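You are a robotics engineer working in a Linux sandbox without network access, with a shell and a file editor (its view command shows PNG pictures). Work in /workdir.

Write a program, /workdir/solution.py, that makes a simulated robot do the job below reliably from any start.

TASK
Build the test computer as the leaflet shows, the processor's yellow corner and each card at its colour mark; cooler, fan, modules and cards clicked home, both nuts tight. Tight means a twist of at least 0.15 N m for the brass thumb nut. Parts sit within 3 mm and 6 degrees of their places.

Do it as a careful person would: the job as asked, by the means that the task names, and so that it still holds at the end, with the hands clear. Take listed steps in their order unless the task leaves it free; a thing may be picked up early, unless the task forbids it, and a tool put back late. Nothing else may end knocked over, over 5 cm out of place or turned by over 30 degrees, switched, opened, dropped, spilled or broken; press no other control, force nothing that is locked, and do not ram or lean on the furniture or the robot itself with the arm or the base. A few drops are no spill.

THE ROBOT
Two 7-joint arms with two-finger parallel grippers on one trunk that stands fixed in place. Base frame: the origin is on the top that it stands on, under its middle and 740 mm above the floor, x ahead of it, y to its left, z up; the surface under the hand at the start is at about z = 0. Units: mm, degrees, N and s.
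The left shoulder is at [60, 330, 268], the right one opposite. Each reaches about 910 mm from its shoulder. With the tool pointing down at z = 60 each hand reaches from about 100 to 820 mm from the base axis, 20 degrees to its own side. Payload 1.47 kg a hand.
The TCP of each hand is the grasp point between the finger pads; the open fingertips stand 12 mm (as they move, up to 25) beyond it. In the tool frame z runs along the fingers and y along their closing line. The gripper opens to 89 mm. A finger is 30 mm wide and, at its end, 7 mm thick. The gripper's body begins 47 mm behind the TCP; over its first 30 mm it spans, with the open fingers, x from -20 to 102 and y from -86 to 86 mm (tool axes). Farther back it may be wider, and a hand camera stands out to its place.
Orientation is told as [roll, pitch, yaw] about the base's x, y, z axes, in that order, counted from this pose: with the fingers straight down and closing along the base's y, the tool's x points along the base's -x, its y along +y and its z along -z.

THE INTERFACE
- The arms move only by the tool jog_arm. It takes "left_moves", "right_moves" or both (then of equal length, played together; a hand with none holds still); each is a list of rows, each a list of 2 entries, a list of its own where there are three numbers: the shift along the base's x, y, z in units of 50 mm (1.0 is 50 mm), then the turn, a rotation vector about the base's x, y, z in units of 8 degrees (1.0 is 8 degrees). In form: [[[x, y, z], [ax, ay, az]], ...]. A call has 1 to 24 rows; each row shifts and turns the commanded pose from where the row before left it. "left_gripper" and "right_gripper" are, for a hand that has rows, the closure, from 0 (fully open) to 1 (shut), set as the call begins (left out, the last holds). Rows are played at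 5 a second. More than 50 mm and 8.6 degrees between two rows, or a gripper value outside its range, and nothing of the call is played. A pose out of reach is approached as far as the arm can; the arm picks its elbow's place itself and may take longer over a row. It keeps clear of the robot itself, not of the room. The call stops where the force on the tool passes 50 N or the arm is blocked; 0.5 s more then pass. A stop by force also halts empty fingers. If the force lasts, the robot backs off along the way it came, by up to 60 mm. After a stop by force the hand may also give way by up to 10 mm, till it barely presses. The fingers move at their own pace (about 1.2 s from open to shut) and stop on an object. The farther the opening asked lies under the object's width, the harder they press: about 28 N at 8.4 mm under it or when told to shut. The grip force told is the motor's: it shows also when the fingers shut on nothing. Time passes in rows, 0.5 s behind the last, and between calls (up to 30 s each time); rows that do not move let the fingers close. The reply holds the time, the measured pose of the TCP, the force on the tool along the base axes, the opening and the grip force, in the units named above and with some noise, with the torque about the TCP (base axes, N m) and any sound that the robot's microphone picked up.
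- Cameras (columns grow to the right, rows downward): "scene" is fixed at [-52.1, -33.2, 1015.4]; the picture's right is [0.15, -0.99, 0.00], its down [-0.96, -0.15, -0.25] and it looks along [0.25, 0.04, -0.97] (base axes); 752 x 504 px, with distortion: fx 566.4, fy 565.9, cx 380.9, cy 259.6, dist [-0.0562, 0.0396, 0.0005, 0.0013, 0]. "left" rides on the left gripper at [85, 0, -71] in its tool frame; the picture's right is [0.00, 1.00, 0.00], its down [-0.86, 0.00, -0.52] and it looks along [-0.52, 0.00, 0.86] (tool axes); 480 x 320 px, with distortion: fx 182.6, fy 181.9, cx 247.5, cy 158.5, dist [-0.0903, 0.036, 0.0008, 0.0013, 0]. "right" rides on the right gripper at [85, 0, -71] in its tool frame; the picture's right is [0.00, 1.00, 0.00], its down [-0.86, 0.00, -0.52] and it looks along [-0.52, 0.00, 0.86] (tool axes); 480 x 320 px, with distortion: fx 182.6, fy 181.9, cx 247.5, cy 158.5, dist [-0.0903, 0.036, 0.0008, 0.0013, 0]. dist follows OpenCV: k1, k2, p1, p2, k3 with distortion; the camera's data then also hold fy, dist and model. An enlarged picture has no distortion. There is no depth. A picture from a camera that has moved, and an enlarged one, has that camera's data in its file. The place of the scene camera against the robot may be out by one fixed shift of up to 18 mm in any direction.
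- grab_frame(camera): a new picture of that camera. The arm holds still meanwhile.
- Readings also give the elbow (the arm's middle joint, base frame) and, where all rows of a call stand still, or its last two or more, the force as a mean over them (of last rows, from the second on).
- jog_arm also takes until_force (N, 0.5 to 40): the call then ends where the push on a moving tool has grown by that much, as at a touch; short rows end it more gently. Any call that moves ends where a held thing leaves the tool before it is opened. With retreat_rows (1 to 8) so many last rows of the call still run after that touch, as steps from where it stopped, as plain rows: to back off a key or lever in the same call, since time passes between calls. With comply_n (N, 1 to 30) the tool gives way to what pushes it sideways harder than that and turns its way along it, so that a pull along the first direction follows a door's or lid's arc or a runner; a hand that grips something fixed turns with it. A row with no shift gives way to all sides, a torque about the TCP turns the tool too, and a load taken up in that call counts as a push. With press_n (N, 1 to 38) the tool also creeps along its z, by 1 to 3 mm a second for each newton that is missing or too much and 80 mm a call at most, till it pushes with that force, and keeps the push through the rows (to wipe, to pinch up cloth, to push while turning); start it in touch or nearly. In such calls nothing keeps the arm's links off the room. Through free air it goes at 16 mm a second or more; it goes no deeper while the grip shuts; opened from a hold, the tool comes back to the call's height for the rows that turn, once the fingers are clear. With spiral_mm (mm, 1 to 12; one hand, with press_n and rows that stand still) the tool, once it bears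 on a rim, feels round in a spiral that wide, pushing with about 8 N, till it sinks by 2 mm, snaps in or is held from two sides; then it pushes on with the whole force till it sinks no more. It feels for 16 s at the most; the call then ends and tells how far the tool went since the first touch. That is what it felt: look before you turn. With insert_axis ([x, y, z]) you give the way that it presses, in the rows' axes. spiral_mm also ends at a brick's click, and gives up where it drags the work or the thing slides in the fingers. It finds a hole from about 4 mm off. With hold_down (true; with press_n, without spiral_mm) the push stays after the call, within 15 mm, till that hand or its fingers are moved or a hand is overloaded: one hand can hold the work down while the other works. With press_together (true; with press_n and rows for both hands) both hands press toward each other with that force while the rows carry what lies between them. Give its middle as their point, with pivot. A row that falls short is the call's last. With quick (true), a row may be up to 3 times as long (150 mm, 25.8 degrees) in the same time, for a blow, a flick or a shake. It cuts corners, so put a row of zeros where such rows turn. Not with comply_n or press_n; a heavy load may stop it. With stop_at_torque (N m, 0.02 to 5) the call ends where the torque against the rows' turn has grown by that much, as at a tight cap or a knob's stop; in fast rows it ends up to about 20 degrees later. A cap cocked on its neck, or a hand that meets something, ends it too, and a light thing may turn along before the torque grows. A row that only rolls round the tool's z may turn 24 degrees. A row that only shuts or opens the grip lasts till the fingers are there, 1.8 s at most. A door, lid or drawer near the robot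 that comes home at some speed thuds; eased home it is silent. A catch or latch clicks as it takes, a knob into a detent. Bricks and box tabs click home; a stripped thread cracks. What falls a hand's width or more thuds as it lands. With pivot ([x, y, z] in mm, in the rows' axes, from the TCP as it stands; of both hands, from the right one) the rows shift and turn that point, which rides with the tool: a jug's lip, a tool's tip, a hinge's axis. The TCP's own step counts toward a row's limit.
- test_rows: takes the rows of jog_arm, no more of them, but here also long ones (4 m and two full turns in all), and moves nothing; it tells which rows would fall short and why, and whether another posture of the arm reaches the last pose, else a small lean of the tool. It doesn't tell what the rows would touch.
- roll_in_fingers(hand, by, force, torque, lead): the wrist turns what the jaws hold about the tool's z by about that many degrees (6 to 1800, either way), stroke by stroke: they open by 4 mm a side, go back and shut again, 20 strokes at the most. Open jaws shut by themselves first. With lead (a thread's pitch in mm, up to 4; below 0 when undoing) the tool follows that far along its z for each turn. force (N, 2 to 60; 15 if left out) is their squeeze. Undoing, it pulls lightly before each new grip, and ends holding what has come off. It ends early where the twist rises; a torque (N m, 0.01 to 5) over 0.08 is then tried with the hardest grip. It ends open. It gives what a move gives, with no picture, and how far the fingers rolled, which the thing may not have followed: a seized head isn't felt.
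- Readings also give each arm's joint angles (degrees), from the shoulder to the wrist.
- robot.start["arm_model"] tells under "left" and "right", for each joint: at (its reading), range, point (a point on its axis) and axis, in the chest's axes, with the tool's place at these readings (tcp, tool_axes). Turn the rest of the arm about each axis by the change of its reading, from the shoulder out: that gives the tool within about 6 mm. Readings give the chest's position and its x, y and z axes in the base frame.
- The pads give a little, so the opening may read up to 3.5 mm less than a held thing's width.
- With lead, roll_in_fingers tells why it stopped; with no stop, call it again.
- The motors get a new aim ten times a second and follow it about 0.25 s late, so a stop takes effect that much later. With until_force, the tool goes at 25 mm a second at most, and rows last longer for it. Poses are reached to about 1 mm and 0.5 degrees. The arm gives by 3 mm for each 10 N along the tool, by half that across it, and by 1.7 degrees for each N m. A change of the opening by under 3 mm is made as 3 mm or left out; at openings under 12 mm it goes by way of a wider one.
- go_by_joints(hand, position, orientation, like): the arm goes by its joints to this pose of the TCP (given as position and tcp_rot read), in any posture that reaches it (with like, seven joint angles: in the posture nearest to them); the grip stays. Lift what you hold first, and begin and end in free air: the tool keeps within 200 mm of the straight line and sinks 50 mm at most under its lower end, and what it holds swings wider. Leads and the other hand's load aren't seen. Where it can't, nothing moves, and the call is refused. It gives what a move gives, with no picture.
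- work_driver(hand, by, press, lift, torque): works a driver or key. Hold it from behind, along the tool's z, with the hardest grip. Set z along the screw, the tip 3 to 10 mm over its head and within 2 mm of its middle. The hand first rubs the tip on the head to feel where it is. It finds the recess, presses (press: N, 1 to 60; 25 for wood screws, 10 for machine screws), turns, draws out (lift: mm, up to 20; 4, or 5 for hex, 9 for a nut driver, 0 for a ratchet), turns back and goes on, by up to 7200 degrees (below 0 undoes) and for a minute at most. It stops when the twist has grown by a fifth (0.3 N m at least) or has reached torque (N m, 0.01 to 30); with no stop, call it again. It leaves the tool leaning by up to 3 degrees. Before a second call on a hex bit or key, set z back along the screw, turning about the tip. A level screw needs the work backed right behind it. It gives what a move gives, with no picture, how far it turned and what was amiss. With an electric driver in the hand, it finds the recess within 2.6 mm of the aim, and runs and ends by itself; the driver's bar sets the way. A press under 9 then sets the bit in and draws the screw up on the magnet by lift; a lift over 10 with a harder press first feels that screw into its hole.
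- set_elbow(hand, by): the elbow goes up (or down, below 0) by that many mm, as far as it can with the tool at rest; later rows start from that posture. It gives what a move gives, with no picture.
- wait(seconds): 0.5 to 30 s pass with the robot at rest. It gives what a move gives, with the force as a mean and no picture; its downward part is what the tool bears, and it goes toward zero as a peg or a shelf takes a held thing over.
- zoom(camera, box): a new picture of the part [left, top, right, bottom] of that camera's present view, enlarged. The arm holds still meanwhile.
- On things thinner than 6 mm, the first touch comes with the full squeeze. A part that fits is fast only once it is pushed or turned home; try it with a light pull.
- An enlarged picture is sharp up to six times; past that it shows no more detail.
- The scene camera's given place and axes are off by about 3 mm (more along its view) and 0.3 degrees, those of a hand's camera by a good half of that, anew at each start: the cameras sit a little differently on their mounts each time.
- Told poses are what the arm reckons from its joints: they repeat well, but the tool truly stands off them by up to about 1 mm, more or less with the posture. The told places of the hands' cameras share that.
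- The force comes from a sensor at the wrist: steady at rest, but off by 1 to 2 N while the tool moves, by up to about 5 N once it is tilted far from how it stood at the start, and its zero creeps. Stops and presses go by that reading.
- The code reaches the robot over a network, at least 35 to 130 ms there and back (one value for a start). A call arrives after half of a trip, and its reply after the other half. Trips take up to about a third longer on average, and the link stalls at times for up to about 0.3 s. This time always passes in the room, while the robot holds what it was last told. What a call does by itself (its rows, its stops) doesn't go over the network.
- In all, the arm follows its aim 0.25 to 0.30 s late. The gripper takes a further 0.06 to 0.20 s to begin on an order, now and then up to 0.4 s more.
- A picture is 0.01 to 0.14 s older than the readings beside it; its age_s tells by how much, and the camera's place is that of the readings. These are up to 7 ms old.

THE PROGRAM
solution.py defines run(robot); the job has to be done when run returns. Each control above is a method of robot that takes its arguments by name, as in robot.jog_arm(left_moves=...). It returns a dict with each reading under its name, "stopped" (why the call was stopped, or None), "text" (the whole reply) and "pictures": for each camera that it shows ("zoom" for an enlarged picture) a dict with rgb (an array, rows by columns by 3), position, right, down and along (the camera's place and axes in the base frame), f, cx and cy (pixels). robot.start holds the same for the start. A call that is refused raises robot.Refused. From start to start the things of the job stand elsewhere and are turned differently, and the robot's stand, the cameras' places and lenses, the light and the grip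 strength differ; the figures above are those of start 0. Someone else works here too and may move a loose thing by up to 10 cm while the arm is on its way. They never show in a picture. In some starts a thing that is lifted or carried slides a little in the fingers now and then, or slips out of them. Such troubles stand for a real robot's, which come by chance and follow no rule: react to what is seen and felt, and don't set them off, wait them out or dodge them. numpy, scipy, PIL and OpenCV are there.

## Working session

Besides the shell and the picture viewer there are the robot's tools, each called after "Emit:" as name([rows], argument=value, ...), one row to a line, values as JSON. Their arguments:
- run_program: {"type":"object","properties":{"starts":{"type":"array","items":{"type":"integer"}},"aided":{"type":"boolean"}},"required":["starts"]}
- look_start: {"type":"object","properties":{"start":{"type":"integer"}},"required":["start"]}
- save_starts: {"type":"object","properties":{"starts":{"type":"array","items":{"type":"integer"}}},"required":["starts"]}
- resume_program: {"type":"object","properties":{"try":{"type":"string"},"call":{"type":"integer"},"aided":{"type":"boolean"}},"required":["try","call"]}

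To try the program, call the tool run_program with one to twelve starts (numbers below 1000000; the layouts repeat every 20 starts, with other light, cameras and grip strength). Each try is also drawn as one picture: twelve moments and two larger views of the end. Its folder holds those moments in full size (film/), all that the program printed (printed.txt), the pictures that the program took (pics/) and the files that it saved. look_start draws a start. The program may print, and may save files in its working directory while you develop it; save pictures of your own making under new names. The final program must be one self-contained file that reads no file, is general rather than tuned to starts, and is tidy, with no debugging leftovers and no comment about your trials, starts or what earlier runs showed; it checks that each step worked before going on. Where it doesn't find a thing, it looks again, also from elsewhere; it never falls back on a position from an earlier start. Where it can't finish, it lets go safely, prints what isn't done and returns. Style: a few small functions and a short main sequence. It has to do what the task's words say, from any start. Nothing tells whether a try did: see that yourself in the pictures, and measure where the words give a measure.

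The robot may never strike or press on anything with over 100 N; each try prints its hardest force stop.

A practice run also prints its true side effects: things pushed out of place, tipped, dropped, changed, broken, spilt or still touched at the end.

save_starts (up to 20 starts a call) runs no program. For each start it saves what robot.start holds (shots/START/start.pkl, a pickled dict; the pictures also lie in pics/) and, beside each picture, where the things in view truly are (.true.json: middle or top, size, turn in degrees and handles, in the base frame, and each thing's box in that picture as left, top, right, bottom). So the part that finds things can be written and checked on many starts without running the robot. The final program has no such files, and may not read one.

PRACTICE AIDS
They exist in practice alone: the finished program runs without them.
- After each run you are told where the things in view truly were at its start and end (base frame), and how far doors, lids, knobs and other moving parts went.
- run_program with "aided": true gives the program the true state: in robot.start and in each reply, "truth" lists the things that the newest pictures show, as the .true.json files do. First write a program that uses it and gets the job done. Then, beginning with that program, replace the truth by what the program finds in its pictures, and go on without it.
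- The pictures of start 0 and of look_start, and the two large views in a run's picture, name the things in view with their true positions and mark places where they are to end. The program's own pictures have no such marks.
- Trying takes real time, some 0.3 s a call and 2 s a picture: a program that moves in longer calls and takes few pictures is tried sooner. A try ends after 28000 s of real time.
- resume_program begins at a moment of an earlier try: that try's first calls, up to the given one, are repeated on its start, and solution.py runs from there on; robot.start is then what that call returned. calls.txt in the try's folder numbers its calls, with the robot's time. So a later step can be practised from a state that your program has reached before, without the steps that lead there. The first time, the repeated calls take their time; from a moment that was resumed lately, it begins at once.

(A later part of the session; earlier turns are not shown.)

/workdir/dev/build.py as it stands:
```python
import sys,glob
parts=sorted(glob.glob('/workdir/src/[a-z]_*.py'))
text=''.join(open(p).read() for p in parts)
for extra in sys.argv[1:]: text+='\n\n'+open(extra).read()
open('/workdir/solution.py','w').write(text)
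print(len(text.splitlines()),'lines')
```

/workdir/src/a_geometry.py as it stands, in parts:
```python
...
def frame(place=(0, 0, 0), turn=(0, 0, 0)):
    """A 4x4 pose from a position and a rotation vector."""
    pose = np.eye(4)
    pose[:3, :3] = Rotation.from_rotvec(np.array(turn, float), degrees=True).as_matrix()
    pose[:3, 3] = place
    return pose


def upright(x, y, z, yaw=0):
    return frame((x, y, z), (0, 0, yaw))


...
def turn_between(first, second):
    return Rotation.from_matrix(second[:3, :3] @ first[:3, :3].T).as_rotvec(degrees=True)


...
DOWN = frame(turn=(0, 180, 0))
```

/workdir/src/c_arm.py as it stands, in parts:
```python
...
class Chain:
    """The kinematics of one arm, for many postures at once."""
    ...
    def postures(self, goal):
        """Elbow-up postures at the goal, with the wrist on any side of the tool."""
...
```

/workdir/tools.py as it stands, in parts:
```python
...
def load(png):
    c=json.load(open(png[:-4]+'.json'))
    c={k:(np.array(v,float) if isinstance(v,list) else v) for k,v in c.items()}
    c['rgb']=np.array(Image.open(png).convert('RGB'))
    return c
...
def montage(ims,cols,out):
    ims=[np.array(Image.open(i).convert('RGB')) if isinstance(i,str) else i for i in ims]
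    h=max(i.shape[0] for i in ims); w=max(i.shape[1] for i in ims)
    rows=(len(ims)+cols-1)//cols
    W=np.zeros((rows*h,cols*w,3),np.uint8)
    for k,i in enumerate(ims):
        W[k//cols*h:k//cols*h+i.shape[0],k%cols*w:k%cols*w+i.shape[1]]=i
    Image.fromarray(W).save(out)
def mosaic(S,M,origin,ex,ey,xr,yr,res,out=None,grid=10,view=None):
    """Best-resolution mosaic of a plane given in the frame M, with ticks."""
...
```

```bash
cd /workdir; cat dev/m2.py | head -40; python3 - <<'E'
import sys; sys.path[:0]=['/workdir','/workdir/dev']
from meas import *
for f in ('ch14','chip14','all14b'):
    d=pickle.load(open('dev/%s.pkl'%f,'rb')); print(f,type(d),len(d),[type(x) for x in d][:4])
    S=d[0] if isinstance(d,tuple) else d
    print(len(S),[(c['v'],c['side']) for c in S][::4], d[1] if isinstance(d,tuple) else '')
E
```

```text
from meas import *
S=pickle.load(open('dev/ch14.pkl','rb'))
C=T([330,65,0],rot([0,0,-81.4]))
for v in sorted({c['v'] for c in S}): print(v,ap(np.linalg.inv(C),[c for c in S if c['v']==v][0]['position']))
S1=[c for c in pickle.load(open('dev/survey14.pkl','rb'))]
a=mosaic(S,C,[0,0,24],[1,0,0],[0,1,0],(0,150),(-112,85),0.2,view=[0])
b=mosaic(S,C,[0,0,24],[1,0,0],[0,1,0],(0,150),(-112,85),0.2,view=[3])
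montage([a,b],2,'v/a.png')
ch14 <class 'list'> 84 [<class 'dict'>, <class 'dict'>, <class 'dict'>, <class 'dict'>]
84 [(0, 'right'), (0, 'right'), (0, 'right'), (1, 'right'), (1, 'right'), (2, 'right'), (2, 'right'), (3, 'right'), (3, 'right'), (12, 'right'), (12, 'right'), (13, 'right'), (14, 'right'), (14, 'right'), (15, 'right'), (20, 'left'), (20, 'left'), (21, 'left'), (22, 'left'), (22, 'left'), (23, 'left')] 
chip14 <class 'list'> 52 [<class 'dict'>, <class 'dict'>, <class 'dict'>, <class 'dict'>]
52 [(4, 'right'), (4, 'right'), (5, 'right'), (5, 'right'), (6, 'right'), (6, 'right'), (7, 'right'), (16, 'right'), (16, 'right'), (17, 'right'), (18, 'right'), (18, 'right'), (19, 'right')] 
all14b <class 'list'> 188 [<class 'dict'>, <class 'dict'>, <class 'dict'>, <class 'dict'>]
188 [(0, 'right'), (0, 'right'), (0, 'right'), (1, 'right'), (1, 'right'), (2, 'right'), (2, 'right'), (2, 'right'), (3, 'right'), (3, 'right'), (4, 'right'), (4, 'right'), (5, 'right'), (5, 'right'), (6, 'right'), (6, 'right'), (7, 'right'), (7, 'right'), (8, 'left'), (8, 'left'), (9, 'left'), (9, 'left'), (10, 'left'), (10, 'left'), (11, 'left'), (12, 'right'), (12, 'right'), (13, 'right'), (14, 'right'), (14, 'right'), (15, 'right'), (16, 'right'), (16, 'right'), (17, 'right'), (18, 'right'), (18, 'right'), (19, 'right'), (20, 'left'), (20, 'left'), (21, 'left'), (22, 'left'), (22, 'left'), (23, 'left'), (24, 'left'), (25, 'left'), (26, 'left'), (27, 'left')] 
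```

```bash
cd /workdir; python3 - <<'E'
import sys; sys.path[:0]=['/workdir','/workdir/dev']
from meas import *
S=pickle.load(open('dev/all14b.pkl','rb'))
C=T([330,65,0],rot([0,0,-81.4]))
for v in sorted({c['v'] for c in S}):
    c=[c for c in S if c['v']==v][0]; print(v,c['side'],c['position'].round(),c['along'],round(c['f']),sum(c['v']==v for c in S))
mosaic(S,C,[0,0,15],[1,0,0],[0,1,0],(-150,150),(-112,112),0.22,'v/a.png',view=[0,1,2,3])
E
cat dev/m3.py | head -40
```

```text
0 right [234.  65. 271.] [ 0.52 -0.   -0.86] 507 10
1 right [346. -30. 271.] [-0.09  0.51 -0.86] 526 10
2 right [427.  65. 272.] [-0.52  0.   -0.85] 520 10
3 right [330. 162. 272.] [-0.   -0.52 -0.85] 501 10
4 right [ 195. -172.  221.] [ 0.49 -0.18 -0.85] 523 8
5 right [ 302. -300.  221.] [-0.09  0.51 -0.86] 520 8
6 right [ 381. -205.  222.] [-0.52 -0.   -0.85] 509 8
7 right [ 285. -108.  222.] [ 0.   -0.52 -0.85] 516 8
8 left [336. 454. 262.] [-0.   -0.52 -0.86] 442 7
9 left [269. 295. 261.] [ 0.36  0.37 -0.86] 448 7
10 left [350. 269. 262.] [-0.09  0.51 -0.86] 454 7
11 left [427. 376. 261.] [-0.51 -0.09 -0.86] 449 7
12 right [314.  65. 242.] [ 0.52 -0.   -0.86] 502 6
13 right [338.  19. 332.] [-0.09  0.51 -0.86] 526 6
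14 right [268.  66. 301.] [-0.11 -0.   -0.99] 519 6
15 right [331.  81. 251.] [-0.   -0.28 -0.96] 501 6
16 right [ 270. -199.  181.] [ 0.49 -0.18 -0.86] 517 6
17 right [ 294. -250.  272.] [-0.09  0.51 -0.86] 516 6
18 right [ 267. -260.  290.] [-0.18  0.36 -0.92] 513 6
19 right [ 286. -190.  202.] [-0.01 -0.28 -0.96] 507 6
20 left [317.  66. 241.] [ 0.51  0.   -0.86] 502 6
21 left [336.  23. 332.] [-0.09  0.5  -0.86] 526 6
22 left [266.  65. 301.] [-0.11 -0.   -0.99] 519 6
23 left [330.  79. 250.] [ 0.   -0.28 -0.96] 501 6
24 left [336. 474. 211.] [-0.   -0.52 -0.86] 448 4
25 left [335. 533. 168.] [ 0.   -0.78 -0.63] 448 4
26 left [330. 394. 272.] [ 0.09 -0.51 -0.86] 438 4
27 left [335. 237. 211.] [-0.01  0.52 -0.86] 450 4
from meas import *
A=pickle.load(open('runs/004_start14/survey.pkl','rb'))+pickle.load(open('runs/005_start14/survey.pkl','rb'))
views=[]
for c in A:
    C=T(c['position'],np.c_[c['right'],c['down'],c['along']])
    for i,v in enumerate(views):
        if np.abs(v-C).max()<0.5: c['v']=i; break
    else: c['v']=len(views); views.append(C)
h0={'right':np.array([0.1,-.64,-1.16,.02,-.07,-.15]),'left':np.array([.88,.65,2.7,.13,0,-.05])}
A=[moved(c,h0[c['side']]) for c in A]
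S=[c for c in A if c['tag']=='chassis' and c['f']>300]
C=T([330,65,0],rot([0,0,-81.4]))
def flat(p):
    z=p[0]; g=[rect([p[1]+i*p[2],p[3],p[4],p[5],z]) for i in (-1,0,1)]+[rect([*p[6:10],z])]+[poly([[p[10],p[11],z],[p[10]+p[12],p[11],z],[p[10],p[11]+p[12],z]],(4,))]
    return np.concatenate([a for a,b in g]),np.concatenate([b for a,b in g])
F={'flat':[flat,[14.92,-54.86,40.66,-39.69,11.14,8.12,-45.46,-91.66,22.1,3.61,19.62,-10.6,16.41],1],
'core':[rect,[55.6,25.3,6.1,6.1,24],-1],'pins':[rect,[55.6,25.3,18,18,24],-1]}
S2=refine(S,C,F,searches=(2,1.2,.8,.6))
pickle.dump([{k:v for k,v in c.items() if k!='fl'} for c in S2],open('dev/ch14.pkl','wb'))
pickle.dump([{k:v for k,v in c.items() if k!='fl'} for c in A],open('dev/all14.pkl','wb'))
for v in sorted({c['v'] for c in S}): print(v,ap(np.linalg.inv(C),[c for c in S if c['v']==v][0]['position']))
```

View /workdir/v/a.png

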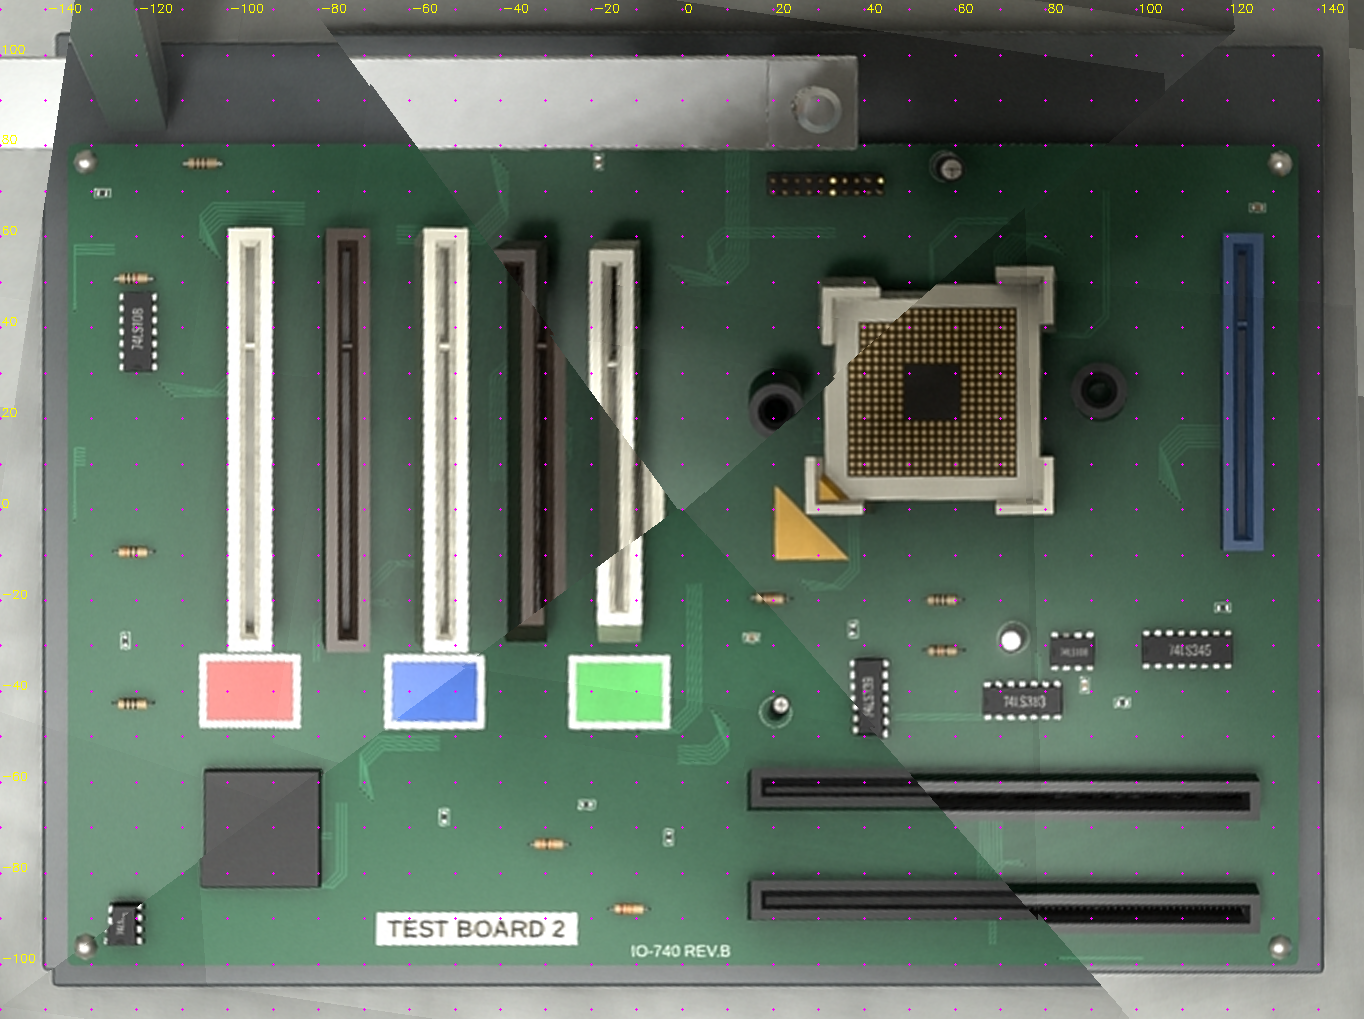

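```bash
cd /workdir; python3 - <<'E'
import sys; sys.path[:0]=['/workdir','/workdir/dev']
from meas import *
S=pickle.load(open('dev/all14b.pkl','rb'))
H=T([285,-205,0],rot([0,0,-90]))
a=mosaic(S,H,[0,0,22],[1,0,0],[0,1,0],(-105,125),(-120,120),0.3,view=[4])
b=mosaic(S,H,[0,0,22],[1,0,0],[0,1,0],(-105,125),(-120,120),0.3,view=[18])
montage([a,b],2,'v/a.png')
P=pickle.load(open('runs/006_start14/parts.pkl','rb'))
print(len(P)); print([{k:v for k,v in c.items() if k in('tag','name','side','f','part')} for c in P])
E
```

```text
30
[{'f': 345.4, 'tag': 'mem0', 'side': 'right'}, {'f': 392.2, 'tag': 'mem', 'side': 'left'}, {'f': 257.5, 'tag': 'memown', 'side': 'right'}, {'f': 207.0, 'tag': 'hand', 'side': 'left'}, {'f': 392.2, 'tag': 'mem', 'side': 'left'}, {'f': 258.8, 'tag': 'hand', 'side': 'left'}, {'f': 345.5, 'tag': 'reg0', 'side': 'right'}, {'f': 530.7, 'tag': 'reg', 'side': 'left'}, {'f': 346.1, 'tag': 'regown', 'side': 'right'}, {'f': 530.7, 'tag': 'reg', 'side': 'left'}, {'f': 345.8, 'tag': 'cooler0', 'side': 'right'}, {'f': 530.7, 'tag': 'cooler', 'side': 'left'}, {'f': 345.8, 'tag': 'coolerown', 'side': 'right'}, {'f': 530.7, 'tag': 'cooler', 'side': 'left'}, {'f': 258.8, 'tag': 'hand', 'side': 'left'}, {'f': 345.4, 'tag': 'cpu0', 'side': 'right'}, {'f': 668.8, 'tag': 'cpu', 'side': 'left'}, {'f': 437.0, 'tag': 'cpuown', 'side': 'right'}, {'f': 668.8, 'tag': 'cpu', 'side': 'left'}, {'f': 345.5, 'tag': 'fan0', 'side': 'right'}, {'f': 668.8, 'tag': 'fan', 'side': 'left'}, {'f': 437.4, 'tag': 'fanown', 'side': 'right'}, {'f': 668.8, 'tag': 'fan', 'side': 'left'}, {'f': 344.9, 'tag': 'nut0', 'side': 'right'}, {'f': 806.6, 'tag': 'nut', 'side': 'left'}, {'f': 529.0, 'tag': 'nutown', 'side': 'right'}, {'f': 806.6, 'tag': 'nut', 'side': 'left'}, {'f': 309.8, 'tag': 'card',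 'side': 'right'}, {'f': 223.9, 'tag': 'cardown', 'side': 'left'}, {'f': 309.8, 'tag': 'card', 'side': 'right'}]
```

View /workdir/v/a.png

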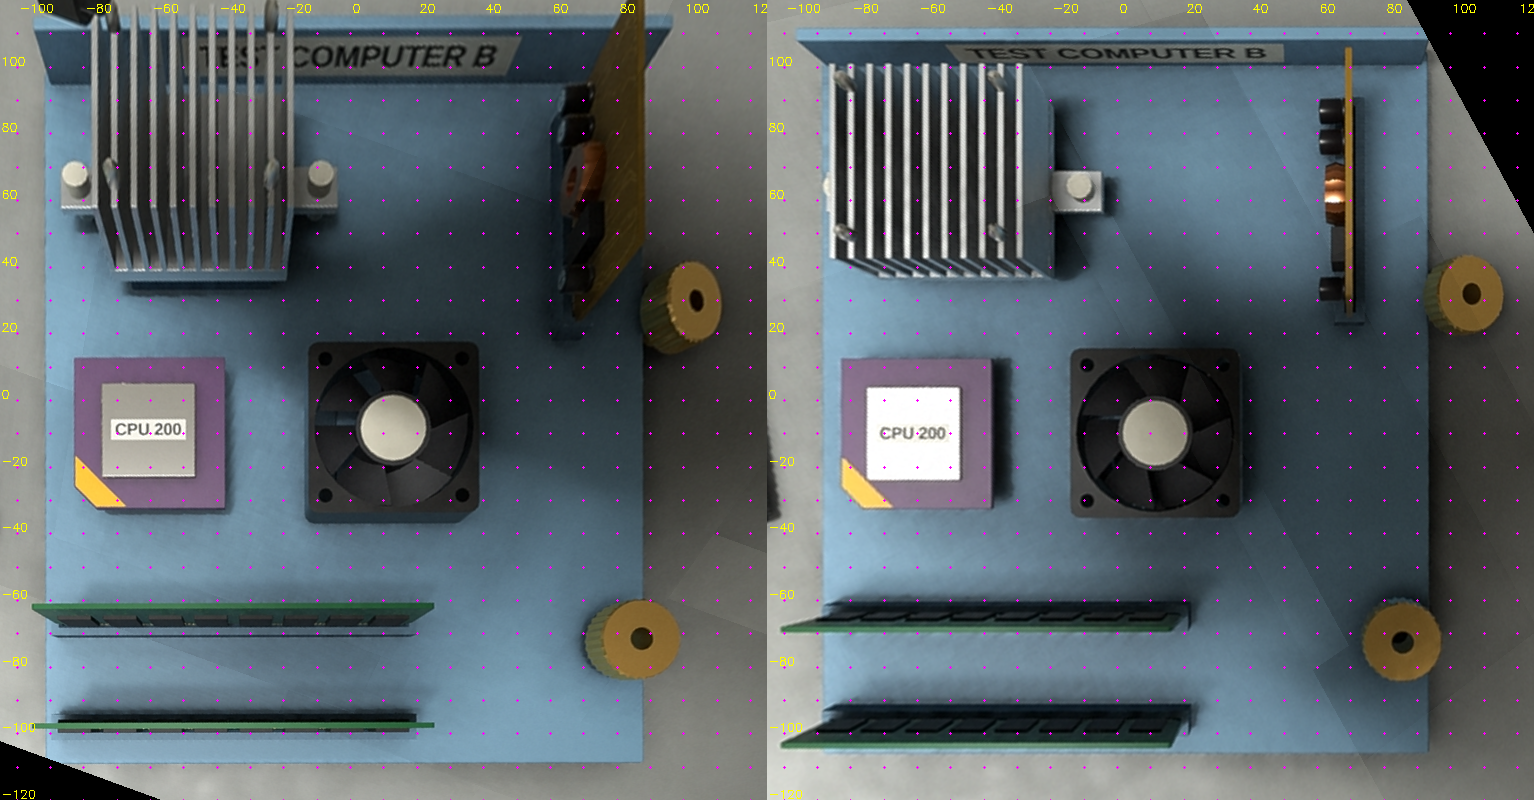

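```bash
cd /workdir; python3 - <<'E'
import sys; sys.path[:0]=['/workdir','/workdir/dev']
from meas import *
P=pickle.load(open('runs/006_start14/parts.pkl','rb'))
montage([P[i]['rgb'] for i in (2,8,12,17,21,25,28,1,7,11,27,24)],3,'v/a.png')
print(P[2].keys())
E
```

```text
dict_keys(['position', 'right', 'down', 'along', 'f', 'cx', 'cy', 'age_s', 'rgb', 'tools', 'tag', 'side', 'gap'])
```

View /workdir/v/a.png

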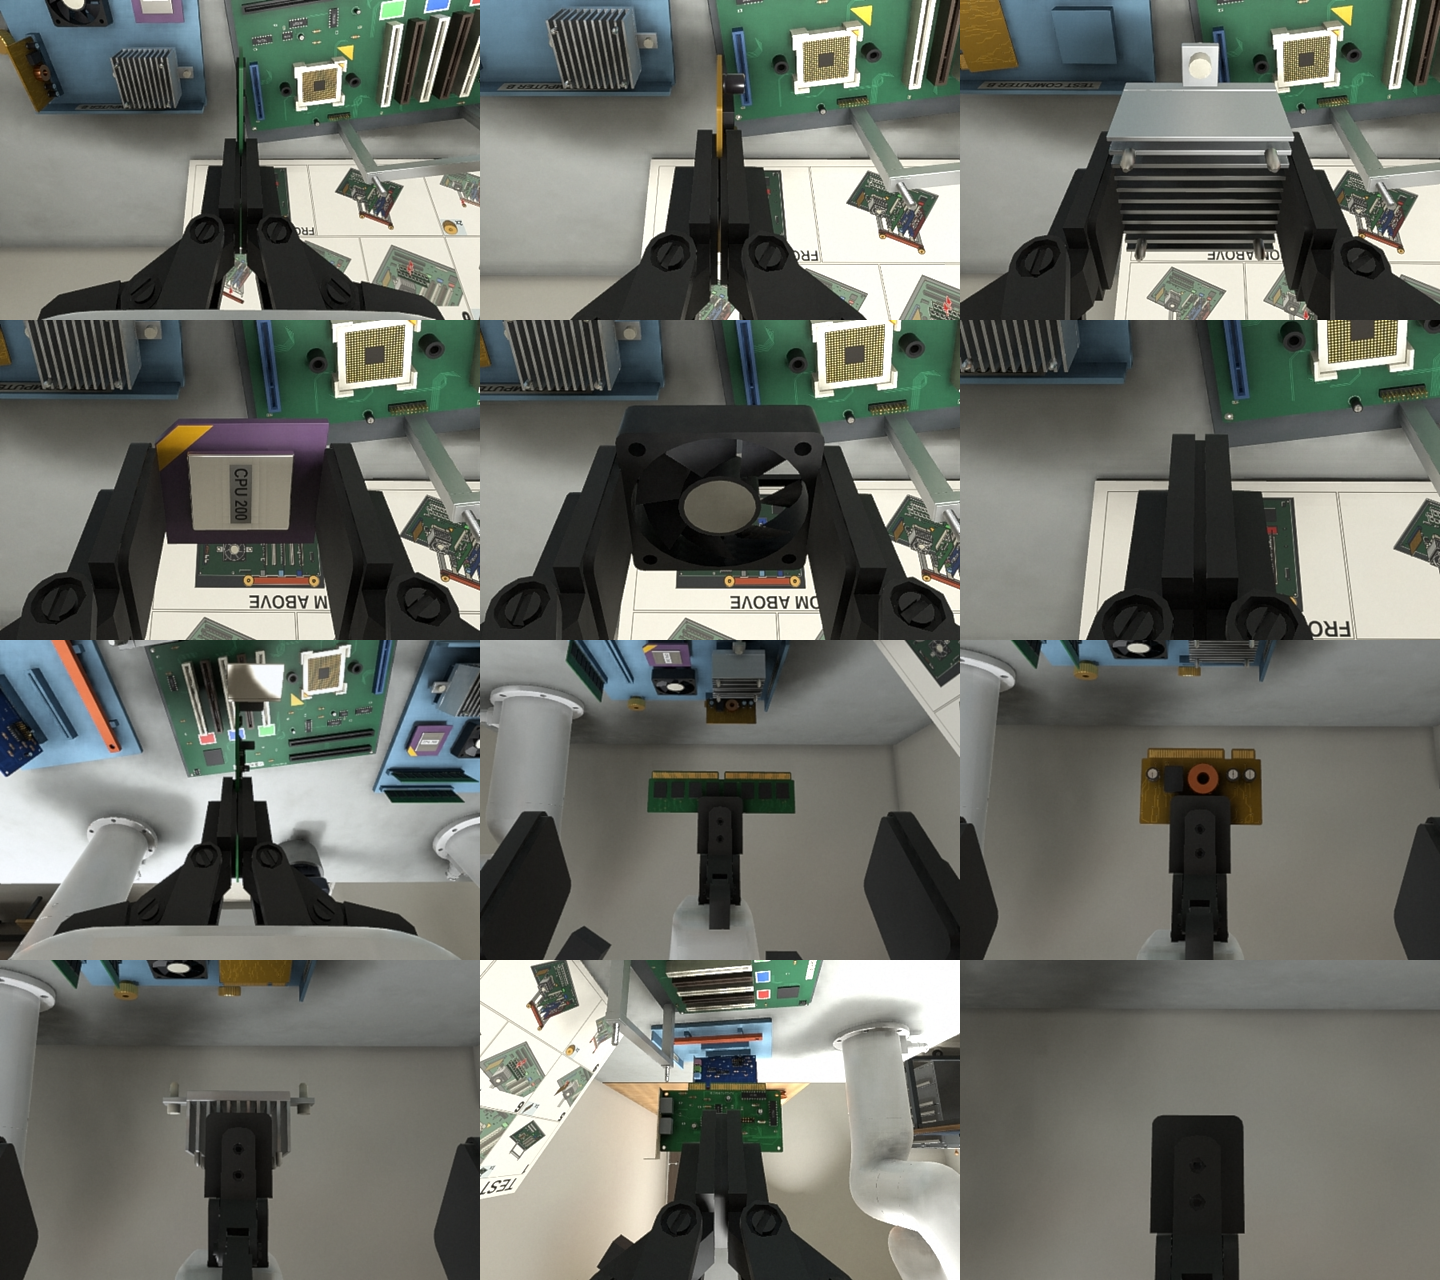

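```bash
cd /workdir; cat > dev/x1.py <<'E'
import time
np.set_printoptions(precision=2,suppress=True,linewidth=170)
def run(robot):
    C=Chain(robot.start,'right'); st={'r':robot.start}
    def pose():
        r=st['r']; P=frame(r['right_position']); P[:3,:3]=Rotation.from_euler('xyz',r['right_tcp_rot'],degrees=True).as_matrix(); return P@DOWN
    def err(): return np.r_[pose()[:3,3]-st['aim'][:3,3],turn_between(st['aim'],pose())]
    def gj(G,q):
        st['r']=robot.go_by_joints(hand='right',position=list(G[:3,3]),orientation=list(Rotation.from_matrix((G@DOWN)[:3,:3]).as_euler('xyz',degrees=True)),like=list(q))
        st['aim']=G.copy(); print('gj',err(),st['r']['right_joint angles'])
    def jog(rows,**k):
        st['r']=robot.jog_arm(right_moves=[[list(np.array(r[:3])/50),list(np.array(r[3:])/8)] for r in rows],**k)
        for r in rows:
            st['aim'][:3,3]+=r[:3]; st['aim'][:3,:3]=frame(turn=r[3:])[:3,:3]@st['aim'][:3,:3]
        a=err(); st['r']=robot.wait(seconds=0.5)
        print(rows[0],len(rows),k,'err',a,err())
    Z=[0]*6
    for G in (upright(330,-200,200,-90)@DOWN,upright(330,-30,200,20)@DOWN):
        q=C.postures(G); q=q[np.argmin(np.abs(q[:,2])+np.abs(q[:,4]))]; gj(G,q)
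        for d,n in ((1,4),(2,3),(3,2),(5,2),(5,1),(10,1),(20,1)):
            jog([[0,0,-d,0,0,0]]*n); jog([[0,0,d,0,0,0]]*n)
        jog([[0,0,-4,0,0,0]]*3,until_force=5); jog([[0,0,-1,0,0,0]]*5,until_force=5);  jog([[0,0,17,0,0,0]])
        for i in range(3): jog([[0,0,2,0,0,0],Z,[0,0,-2,0,0,0],Z])
        for i in range(2): jog([[0,0,0,0,0,1.5],Z,[0,0,0,0,0,-1.5],Z])
        jog([[0,0,0,1,0,0]]);jog([[0,0,0,-1,0,0]]);jog([[0,0,0,0,1,0]]);jog([[0,0,0,0,-1,0]])
        jog([[0,0,0,0.3,0,0]]); jog([[0,0,-5,0,0,0]]);jog([[0,0,-5,0,0,0]]);jog([[0,0,10,0,0,0]])
        for d in (0.3,0.3,0.3):
            G=frame((d,0,0))@G; gj(G,st['r']['right_joint angles'])
E
python3 dev/build.py dev/x1.py
```

```text
238 lines
```

Emit:
run_program(starts=[14], aided=true)

```text
start 14: the program ran to its end; ended at 133 s after 128 calls; force stops 0; side effects: none; picture: runs/010_start14/film.png
truly, at the start (base frame, mm): test computer chassis middle [330.0, 65.0, 59.0], turned -81.0 degrees; processor middle [275.0, -145.0, 22.0], turned -90.0 degrees; clamp bar middle [342.0, 291.0, 23.0], turned 9.0 degrees; processor cooler middle [347.0, -160.0, 35.0], turned -90.0 degrees; cooler fan middle [275.0, -217.0, 20.0], turned -90.0 degrees; regulator module middle [343.0, -270.0, 33.0], turned -90.0 degrees; memory module middle [220.0, -170.0, 28.0], turned -90.0 degrees; memory module middle [188.0, -170.0, 28.0], turned -90.0 degrees; video card middle [322.0, 426.0, 52.0], turned -81.0 degrees; sound card middle [329.0, 382.0, 52.0], turned -81.0 degrees; modem card middle [336.0, 337.0, 52.0], turned -81.0 degrees; brass thumb nut middle [318.0, -309.0, 9.0], turned -171.0 degrees; brass thumb nut middle [213.0, -290.0, 18.0], turned -18.0 degrees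; chip holder middle [285.0, -205.0, 14.0], turned -90.0 degrees; computer leaflet middle [580.0, 70.0, 133.0], turned -90.0 degrees; card holder middle [335.0, 360.0, 14.0], turned -81.0 degrees
truly, at the end (base frame, mm): test computer chassis middle [330.0, 65.0, 59.0], turned -81.0 degrees; processor middle [275.0, -145.0, 22.0], turned -90.0 degrees; clamp bar middle [342.0, 291.0, 23.0], turned 9.0 degrees; processor cooler middle [347.0, -160.0, 35.0], turned -90.0 degrees; cooler fan middle [275.0, -217.0, 20.0], turned -90.0 degrees; regulator module middle [343.0, -270.0, 33.0], turned -90.0 degrees; memory module middle [220.0, -170.0, 28.0], turned -90.0 degrees; memory module middle [188.0, -170.0, 28.0], turned -90.0 degrees; video card middle [322.0, 426.0, 52.0], turned -81.0 degrees; sound card middle [329.0, 382.0, 52.0], turned -81.0 degrees; modem card middle [336.0, 337.0, 52.0], turned -81.0 degrees; brass thumb nut middle [318.0, -309.0, 9.0], turned -171.0 degrees; brass thumb nut middle [213.0, -290.0, 18.0], turned -18.0 degrees; chip holder middle [285.0, -205.0, 14.0], turned -90.0 degrees; computer leaflet middle [580.0, 70.0, 133.0], turned -90.0 degrees; card holder middle [335.0, 360.0, 14.0], turned -81.0 degrees
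[0, 0, 5, 0, 0, 0] 1 {} err [ 0.2   0.2  -0.2  -0.03  0.09 -0.2 ] [ 0.2   0.2  -0.3  -0.03  0.09 -0.2 ]
[0, 0, -10, 0, 0, 0] 1 {} err [-0.4  -0.3  -0.5  -0.07  0.19 -0.2 ] [-0.5  -0.2  -0.3  -0.03  0.09 -0.2 ]
[0, 0, 10, 0, 0, 0] 1 {} err [ 0.1   0.2  -0.4  -0.03  0.09 -0.2 ] [ 0.1   0.2  -0.4  -0.03  0.09 -0.2 ]
[0, 0, -20, 0, 0, 0] 1 {} err [ 0.2   0.3   0.5  -0.07  0.19 -0.2 ] [-0.1   0.    0.2  -0.03  0.09 -0.2 ]
[0, 0, 20, 0, 0, 0] 1 {} err [ 0.    0.4   0.1  -0.03  0.09 -0.2 ] [ 0.    0.1   0.3  -0.03  0.09 -0.2 ]
[0, 0, -4, 0, 0, 0] 3 {'until_force': 5} err [ 0.1   0.   -0.2  -0.07  0.19 -0.2 ] [ 0.2   0.1   0.2  -0.03  0.09 -0.2 ]
[0, 0, -1, 0, 0, 0] 5 {'until_force': 5} err [ 0.1  -0.1   0.2  -0.07  0.19 -0.2 ] [ 0.2  -0.1   0.4  -0.03  0.09 -0.2 ]
[0, 0, 17, 0, 0, 0] 1 {} err [ 0.2   0.1  -0.1  -0.03  0.09 -0.2 ] [ 0.1   0.1  -0.4  -0.03  0.09 -0.2 ]
[0, 0, 2, 0, 0, 0] 4 {} err [ 0.1   0.   -0.4  -0.03  0.09 -0.2 ] [ 0.1   0.   -0.4  -0.03  0.09 -0.2 ]
[0, 0, 2, 0, 0, 0] 4 {} err [ 0.2   0.1  -0.5  -0.03  0.09 -0.2 ] [ 0.2   0.1  -0.4  -0.03  0.09 -0.2 ]
[0, 0, 2, 0, 0, 0] 4 {} err [ 0.2   0.1  -0.5  -0.03  0.09 -0.2 ] [ 0.2   0.1  -0.4  -0.03  0.09 -0.2 ]
[0, 0, 0, 0, 0, 1.5] 4 {} err [ 0.2   0.   -0.5  -0.03  0.09 -0.1 ] [ 0.2   0.   -0.5  -0.03  0.09 -0.1 ]
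[0, 0, 0, 0, 0, 1.5] 4 {} err [ 0.3   0.   -0.6  -0.03  0.09 -0.1 ] [ 0.3   0.   -0.6  -0.03  0.09 -0.1 ]
[0, 0, 0, 1, 0, 0] 1 {} err [ 0.2  -0.4  -0.5  -0.09  0.12 -0.1 ] [ 0.3  -0.3  -0.4  -0.09  0.12 -0.1 ]
[0, 0, 0, -1, 0, 0] 1 {} err [ 0.3  -0.1  -0.4  -0.03  0.09  0.  ] [ 0.3  -0.1  -0.5  -0.03  0.09 -0.1 ]
[0, 0, 0, 0, 1, 0] 1 {} err [ 0.   -0.4   0.   -0.    0.17 -0.1 ] [ 0.   -0.3   0.5  -0.    0.17 -0.1 ]
[0, 0, 0, 0, -1, 0] 1 {} err [-0.1  -0.3   0.4  -0.03  0.09  0.  ] [-0.2  -0.3   0.5  -0.03  0.09 -0.1 ]
[0, 0, 0, 0.3, 0, 0] 1 {} err [-0.1  -0.3   0.5   0.2   0.08 -0.1 ] [-0.2  -0.4   0.4   0.2   0.08 -0.1 ]
[0, 0, -5, 0, 0, 0] 1 {} err [-0.1  -0.2  -0.6   0.08  0.14 -0.1 ] [ 0.   -0.1  -0.4   0.17  0.17 -0.1 ]
[0, 0, -5, 0, 0, 0] 1 {} err [ 0.2  -0.1   0.    0.17  0.17 -0.1 ] [ 0.2  -0.1   0.1   0.2   0.08 -0.1 ]
[0, 0, 10, 0, 0, 0] 1 {} err [ 0.   -0.4   0.6   0.2   0.08 -0.1 ] [-0.1  -0.5   0.3   0.17  0.17 -0.1 ]
gj [-0.4  -0.5   0.2  -0.03  0.09  0.  ] [49.3, -10.7, -1.2, 133.2, -0.2, 57.6, -151.8]
gj [ 0.3  -0.3   0.1  -0.03  0.09 -0.1 ] [49.2, -10.5, -1.3, 133.0, -0.2, 57.6, -151.9]
gj [-0.   -0.3   0.1  -0.03  0.09 -0.1 ] [49.2, -10.6, -1.3, 133.1, -0.2, 57.6, -151.9]
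```

```bash
cd /workdir; cut -c1-200 runs/010_start14/printed.txt | head -62
```

```text
gj [-0.2  0.3 -0.3  0.  -0.1 -0. ] [26.1, -32.8, -0.2, 151.5, -0.2, 61.3, -64.0]
[0, 0, -1, 0, 0, 0] 4 {} err [-0.1 -0.4  0.1  0.  -0.1  0.1] [-0.1  0.1  0.2  0.  -0.1  0.2]
[0, 0, 1, 0, 0, 0] 4 {} err [-0.1  0.2 -0.3  0.  -0.1  0.2] [-0.1  0.2 -0.4  0.  -0.1  0.2]
[0, 0, -2, 0, 0, 0] 3 {} err [ 0.   0.2 -0.2  0.   0.   0.2] [ 0.2  0.3  0.2  0.  -0.1  0.2]
[0, 0, 2, 0, 0, 0] 3 {} err [-0.1  0.5 -0.2  0.  -0.1  0.2] [-0.2  0.5 -0.5  0.  -0.1  0.2]
[0, 0, -3, 0, 0, 0] 2 {} err [-0.7 -0.2 -0.7  0.   0.   0.2] [-0.4  0.  -0.2  0.  -0.1  0.2]
[0, 0, 3, 0, 0, 0] 2 {} err [-0.4  0.  -0.1  0.  -0.1  0.2] [-0.5 -0.1 -0.4  0.  -0.1  0.2]
[0, 0, -5, 0, 0, 0] 2 {} err [-0.2  0.  -0.6  0.  -0.1  0.2] [-0.2  0.  -0.4  0.  -0.1  0.2]
[0, 0, 5, 0, 0, 0] 2 {} err [-0.3  0.2  0.5  0.  -0.1  0.2] [-0.4  0.2  0.2  0.  -0.1  0.2]
[0, 0, -5, 0, 0, 0] 1 {} err [-0.3  0.  -0.3  0.   0.   0.2] [-0.2  0.1  0.1  0.  -0.1  0.2]
[0, 0, 5, 0, 0, 0] 1 {} err [-0.1 -0.1  0.3  0.  -0.1  0.2] [-0.1 -0.1  0.   0.  -0.1  0.2]
[0, 0, -10, 0, 0, 0] 1 {} err [-0.4  0.   0.   0.  -0.1  0.2] [-0.4  0.  -0.4  0.  -0.1  0.2]
[0, 0, 10, 0, 0, 0] 1 {} err [ 0.  -0.4  0.1  0.  -0.1  0.2] [-0.1 -0.4 -0.3  0.  -0.1  0.2]
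[0, 0, -20, 0, 0, 0] 1 {} err [-0.1 -0.3  0.1  0.   0.   0.2] [ 0.  -0.2  0.1  0.  -0.1  0.2]
[0, 0, 20, 0, 0, 0] 1 {} err [-0.4 -0.3 -0.3  0.  -0.1  0.2] [ 0.1 -0.1 -0.4  0.  -0.1  0.2]
[0, 0, -4, 0, 0, 0] 3 {'until_force': 5} err [ 0.  -0.4 -0.4  0.  -0.1  0.2] [ 0.  -0.4 -0.2  0.  -0.1  0.2]
[0, 0, -1, 0, 0, 0] 5 {'until_force': 5} err [ 0.1 -0.2  0.2  0.  -0.1  0.2] [ 0.2 -0.2  0.4  0.  -0.1  0.2]
[0, 0, 17, 0, 0, 0] 1 {} err [ 0.  -0.2 -0.2  0.  -0.1  0.2] [ 0.  -0.2 -0.2  0.  -0.1  0.2]
[0, 0, 2, 0, 0, 0] 4 {} err [ 0.2 -0.1 -0.4  0.  -0.1  0.2] [ 0.2 -0.1 -0.2  0.  -0.1  0.2]
[0, 0, 2, 0, 0, 0] 4 {} err [ 0.2 -0.2 -0.3  0.  -0.1  0.2] [ 0.2 -0.2 -0.1  0.  -0.1  0.2]
[0, 0, 2, 0, 0, 0] 4 {} err [ 0.1 -0.2 -0.1  0.  -0.1  0.2] [ 0.1 -0.2 -0.1  0.  -0.1  0.2]
[0, 0, 0, 0, 0, 1.5] 4 {} err [ 0.1 -0.2 -0.2  0.  -0.1 -0. ] [ 0.1 -0.2 -0.2  0.  -0.1 -0. ]
[0, 0, 0, 0, 0, 1.5] 4 {} err [ 0.1 -0.2 -0.2  0.  -0.1 -0. ] [ 0.1 -0.2 -0.2  0.  -0.1 -0. ]
[0, 0, 0, 1, 0, 0] 1 {} err [ 0.2 -0.4 -0.2  0.  -0.1 -0. ] [ 0.2 -0.4 -0.3  0.  -0.1 -0. ]
[0, 0, 0, -1, 0, 0] 1 {} err [ 0.  -0.2 -0.4 -0.2 -0.1  0. ] [ 0.1 -0.3 -0.3 -0.2 -0.1  0. ]
[0, 0, 0, 0, 1, 0] 1 {} err [ 0.3 -0.4 -0.4 -0.2 -0.1  0. ] [ 0.3 -0.3 -0.4 -0.2 -0.1  0. ]
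[0, 0, 0, 0, -1, 0] 1 {} err [ 0.4 -0.2 -0.4 -0.2  0.2 -0. ] [ 0.3 -0.3 -0.4 -0.2  0.2 -0. ]
[0, 0, 0, 0.3, 0, 0] 1 {} err [ 0.4 -0.4  0.   0.   0.2 -0.1] [ 0.3 -0.4 -0.1 -0.   0.2  0. ]
[0, 0, -5, 0, 0, 0] 1 {} err [-0.5 -0.2 -0.2 -0.   0.2  0. ] [-0.4 -0.2  0.  -0.   0.2  0. ]
[0, 0, -5, 0, 0, 0] 1 {} err [-0.4 -0.2 -0.2 -0.   0.2  0. ] [-0.4 -0.2  0.  -0.   0.2  0. ]
[0, 0, 10, 0, 0, 0] 1 {} err [ 0.2 -0.2  0.6  0.1  0.2 -0.1] [ 0.1 -0.1  0.3 -0.   0.2  0. ]
gj [-0.2 -0.1  0.3  0.3  0.2  0. ] [26.3, -32.7, -0.8, 151.3, 0.0, 61.4, -64.3]
gj [ 0.5 -0.2  0.2  0.3  0.2 -0.1] [26.2, -32.5, -0.8, 151.2, -0.1, 61.4, -64.4]
gj [ 0.1 -0.2  0.3  0.3  0.2  0. ] [26.3, -32.5, -0.8, 151.2, -0.1, 61.4, -64.4]
gj [ 0.   -0.1  -0.4  -0.03  0.09  0.  ] [50.2, -10.6, -2.1, 133.2, -0.4, 57.6, -151.6]
[0, 0, -1, 0, 0, 0] 4 {} err [ 0.    0.1   0.1  -0.07  0.19 -0.2 ] [ 0.    0.1   0.2  -0.03  0.09 -0.2 ]
[0, 0, 1, 0, 0, 0] 4 {} err [ 0.   -0.1  -0.6  -0.03  0.09 -0.2 ] [-0.3  -0.1   0.3  -0.03  0.09 -0.2 ]
[0, 0, -2, 0, 0, 0] 3 {} err [-0.2   0.1   0.   -0.07  0.19 -0.2 ] [-0.3   0.1   0.   -0.03  0.09 -0.2 ]
[0, 0, 2, 0, 0, 0] 3 {} err [-0.1   0.   -0.4  -0.03  0.09 -0.2 ] [-0.1   0.1  -0.4  -0.03  0.09 -0.2 ]
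[0, 0, -3, 0, 0, 0] 2 {} err [-0.1  -0.1   0.1  -0.07  0.19 -0.2 ] [ 0.   -0.1   0.1  -0.03  0.09 -0.2 ]
[0, 0, 3, 0, 0, 0] 2 {} err [ 0.1   0.1  -0.3  -0.03  0.09 -0.2 ] [ 0.1   0.1  -0.4  -0.03  0.09 -0.2 ]
[0, 0, -5, 0, 0, 0] 2 {} err [-0.1   0.   -0.3  -0.07  0.19 -0.2 ] [-0.1  -0.1  -0.2  -0.03  0.09 -0.2 ]
[0, 0, 5, 0, 0, 0] 2 {} err [ 0.    0.3   0.5  -0.03  0.09 -0.2 ] [ 0.    0.3   0.3  -0.03  0.09 -0.2 ]
[0, 0, -5, 0, 0, 0] 1 {} err [ 0.4   0.5  -0.1  -0.07  0.19 -0.2 ] [ 0.4   0.5  -0.1  -0.03  0.09 -0.2 ]
[0, 0, 5, 0, 0, 0] 1 {} err [ 0.2   0.2  -0.2  -0.03  0.09 -0.2 ] [ 0.2   0.2  -0.3  -0.03  0.09 -0.2 ]
[0, 0, -10, 0, 0, 0] 1 {} err [-0.4  -0.3  -0.5  -0.07  0.19 -0.2 ] [-0.5  -0.2  -0.3  -0.03  0.09 -0.2 ]
[0, 0, 10, 0, 0, 0] 1 {} err [ 0.1   0.2  -0.4  -0.03  0.09 -0.2 ] [ 0.1   0.2  -0.4  -0.03  0.09 -0.2 ]
[0, 0, -20, 0, 0, 0] 1 {} err [ 0.2   0.3   0.5  -0.07  0.19 -0.2 ] [-0.1   0.    0.2  -0.03  0.09 -0.2 ]
[0, 0, 20, 0, 0, 0] 1 {} err [ 0.    0.4   0.1  -0.03  0.09 -0.2 ] [ 0.    0.1   0.3  -0.03  0.09 -0.2 ]
[0, 0, -4, 0, 0, 0] 3 {'until_force': 5} err [ 0.1   0.   -0.2  -0.07  0.19 -0.2 ] [ 0.2   0.1   0.2  -0.03  0.09 -0.2 ]
[0, 0, -1, 0, 0, 0] 5 {'until_force': 5} err [ 0.1  -0.1   0.2  -0.07  0.19 -0.2 ] [ 0.2  -0.1   0.4  -0.03  0.09 -0.2 ]
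[0, 0, 17, 0, 0, 0] 1 {} err [ 0.2   0.1  -0.1  -0.03  0.09 -0.2 ] [ 0.1   0.1  -0.4  -0.03  0.09 -0.2 ]
[0, 0, 2, 0, 0, 0] 4 {} err [ 0.1   0.   -0.4  -0.03  0.09 -0.2 ] [ 0.1   0.   -0.4  -0.03  0.09 -0.2 ]
[0, 0, 2, 0, 0, 0] 4 {} err [ 0.2   0.1  -0.5  -0.03  0.09 -0.2 ] [ 0.2   0.1  -0.4  -0.03  0.09 -0.2 ]
[0, 0, 2, 0, 0, 0] 4 {} err [ 0.2   0.1  -0.5  -0.03  0.09 -0.2 ] [ 0.2   0.1  -0.4  -0.03  0.09 -0.2 ]
[0, 0, 0, 0, 0, 1.5] 4 {} err [ 0.2   0.   -0.5  -0.03  0.09 -0.1 ] [ 0.2   0.   -0.5  -0.03  0.09 -0.1 ]
[0, 0, 0, 0, 0, 1.5] 4 {} err [ 0.3   0.   -0.6  -0.03  0.09 -0.1 ] [ 0.3   0.   -0.6  -0.03  0.09 -0.1 ]
[0, 0, 0, 1, 0, 0] 1 {} err [ 0.2  -0.4  -0.5  -0.09  0.12 -0.1 ] [ 0.3  -0.3  -0.4  -0.09  0.12 -0.1 ]
[0, 0, 0, -1, 0, 0] 1 {} err [ 0.3  -0.1  -0.4  -0.03  0.09  0.  ] [ 0.3  -0.1  -0.5  -0.03  0.09 -0.1 ]
[0, 0, 0, 0, 1, 0] 1 {} err [ 0.   -0.4   0.   -0.    0.17 -0.1 ] [ 0.   -0.3   0.5  -0.    0.17 -0.1 ]
[0, 0, 0, 0, -1, 0] 1 {} err [-0.1  -0.3   0.4  -0.03  0.09  0.  ] [-0.2  -0.3   0.5  -0.03  0.09 -0.1 ]
[0, 0, 0, 0.3, 0, 0] 1 {} err [-0.1  -0.3   0.5   0.2   0.08 -0.1 ] [-0.2  -0.4   0.4   0.2   0.08 -0.1 ]
```

```bash
cd /workdir; python3 - <<'E'
import sys; sys.path[:0]=['/workdir','/workdir/dev']
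from meas import *
S=pickle.load(open('dev/ch14.pkl','rb'))
C=T([330,65,0],rot([0,0,-81.4]))
ims=[mosaic(S,C,[0,0,27],[1,0,0],[0,1,0],(20,92),(-10,62),0.15,view=[v],grid=5) for v in (0,1,2,3,14,15)]
montage(ims,3,'v/a.png')
E
```

```text
(no output)
```

View /workdir/v/a.png

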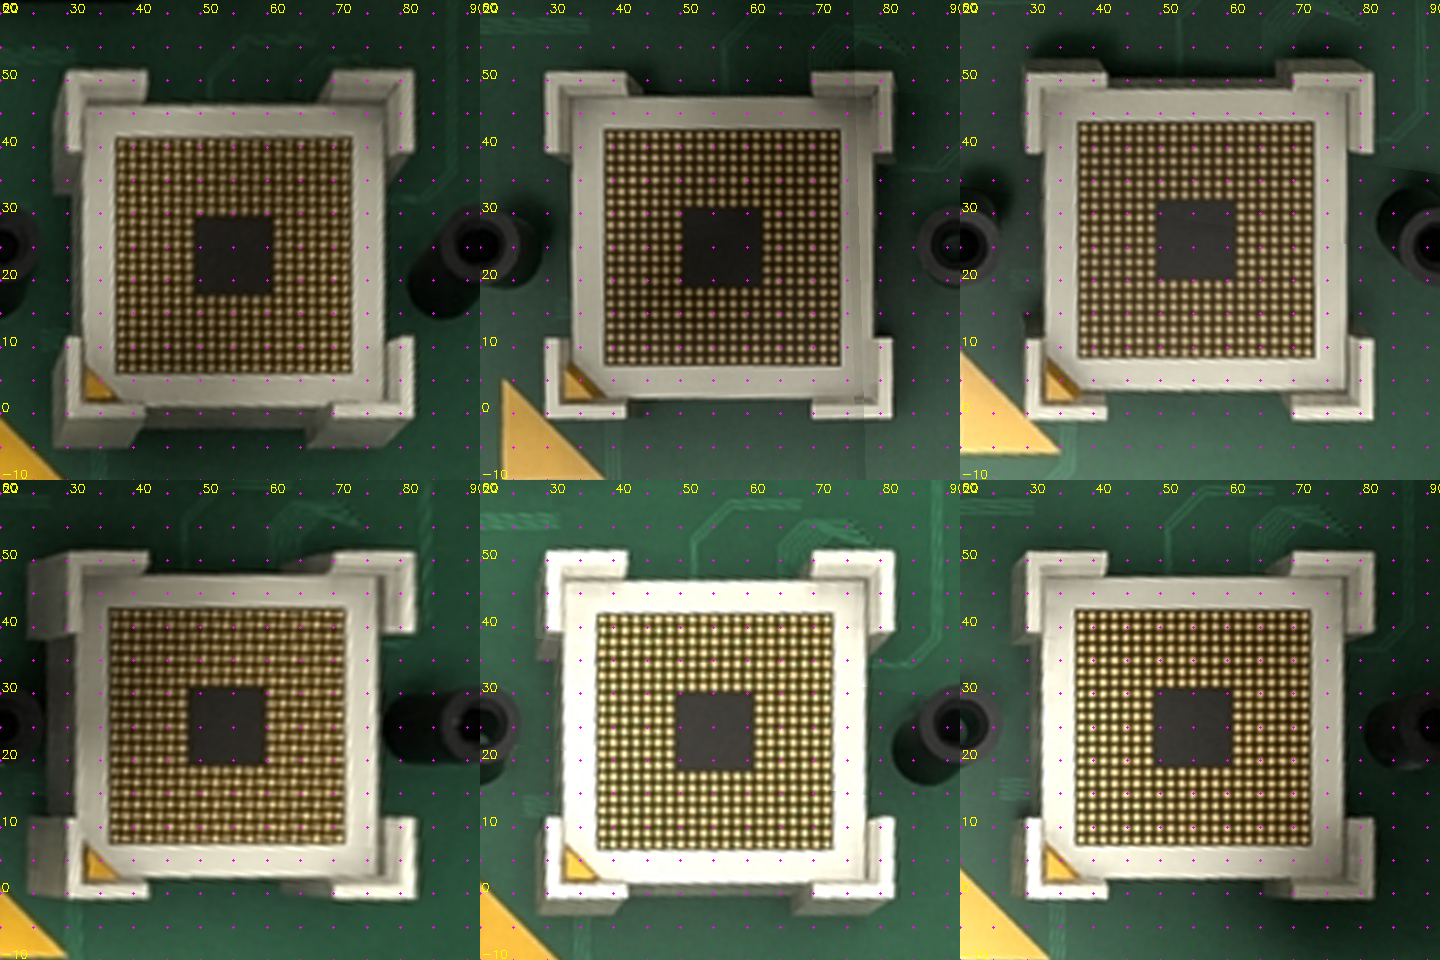

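```bash
cd /workdir; cat > dev/x1.py <<'E'
import pickle
def run(robot):
    out=[]
    def zoom(side,y,z,k,tag,r):
        c=np.array([0,y,z])-[85,0,-71]; d=c@[-0.5165,0,0.8563]; u=247.5+178*c[1]/d; v=158.5+178*(c@[-0.8563,0,-0.5165])/d
        w,h=240/k,160/k
        p=robot.zoom(camera=side,box=[u-w,v-h,u+w,v+h])['pictures']['zoom']; p['side']=side; p['tag']=tag; p['gap']=r[side+'_finger_gap']; p['tcp']=(r[side+'_position'],r[side+'_tcp_rot']); out.append(p)
    r=robot.start
    for side in ('left','right'):
        for y in (-47,47): zoom(side,y,0,4.5,'open',r)
    Z=[[[0,0,0],[0,0,0]]]*8
    for g in (0.5,1.0):
        robot.jog_arm(left_moves=Z,right_moves=Z,left_gripper=g,right_gripper=g); r=robot.wait(seconds=0.5)
        for side in ('left','right'): zoom(side,0,10,3.2 if g<1 else 4.5,g,r)
    pickle.dump((out,robot.start),open('fingers.pkl','wb'))
E
python3 dev/build.py dev/x1.py
```

```text
225 lines
```

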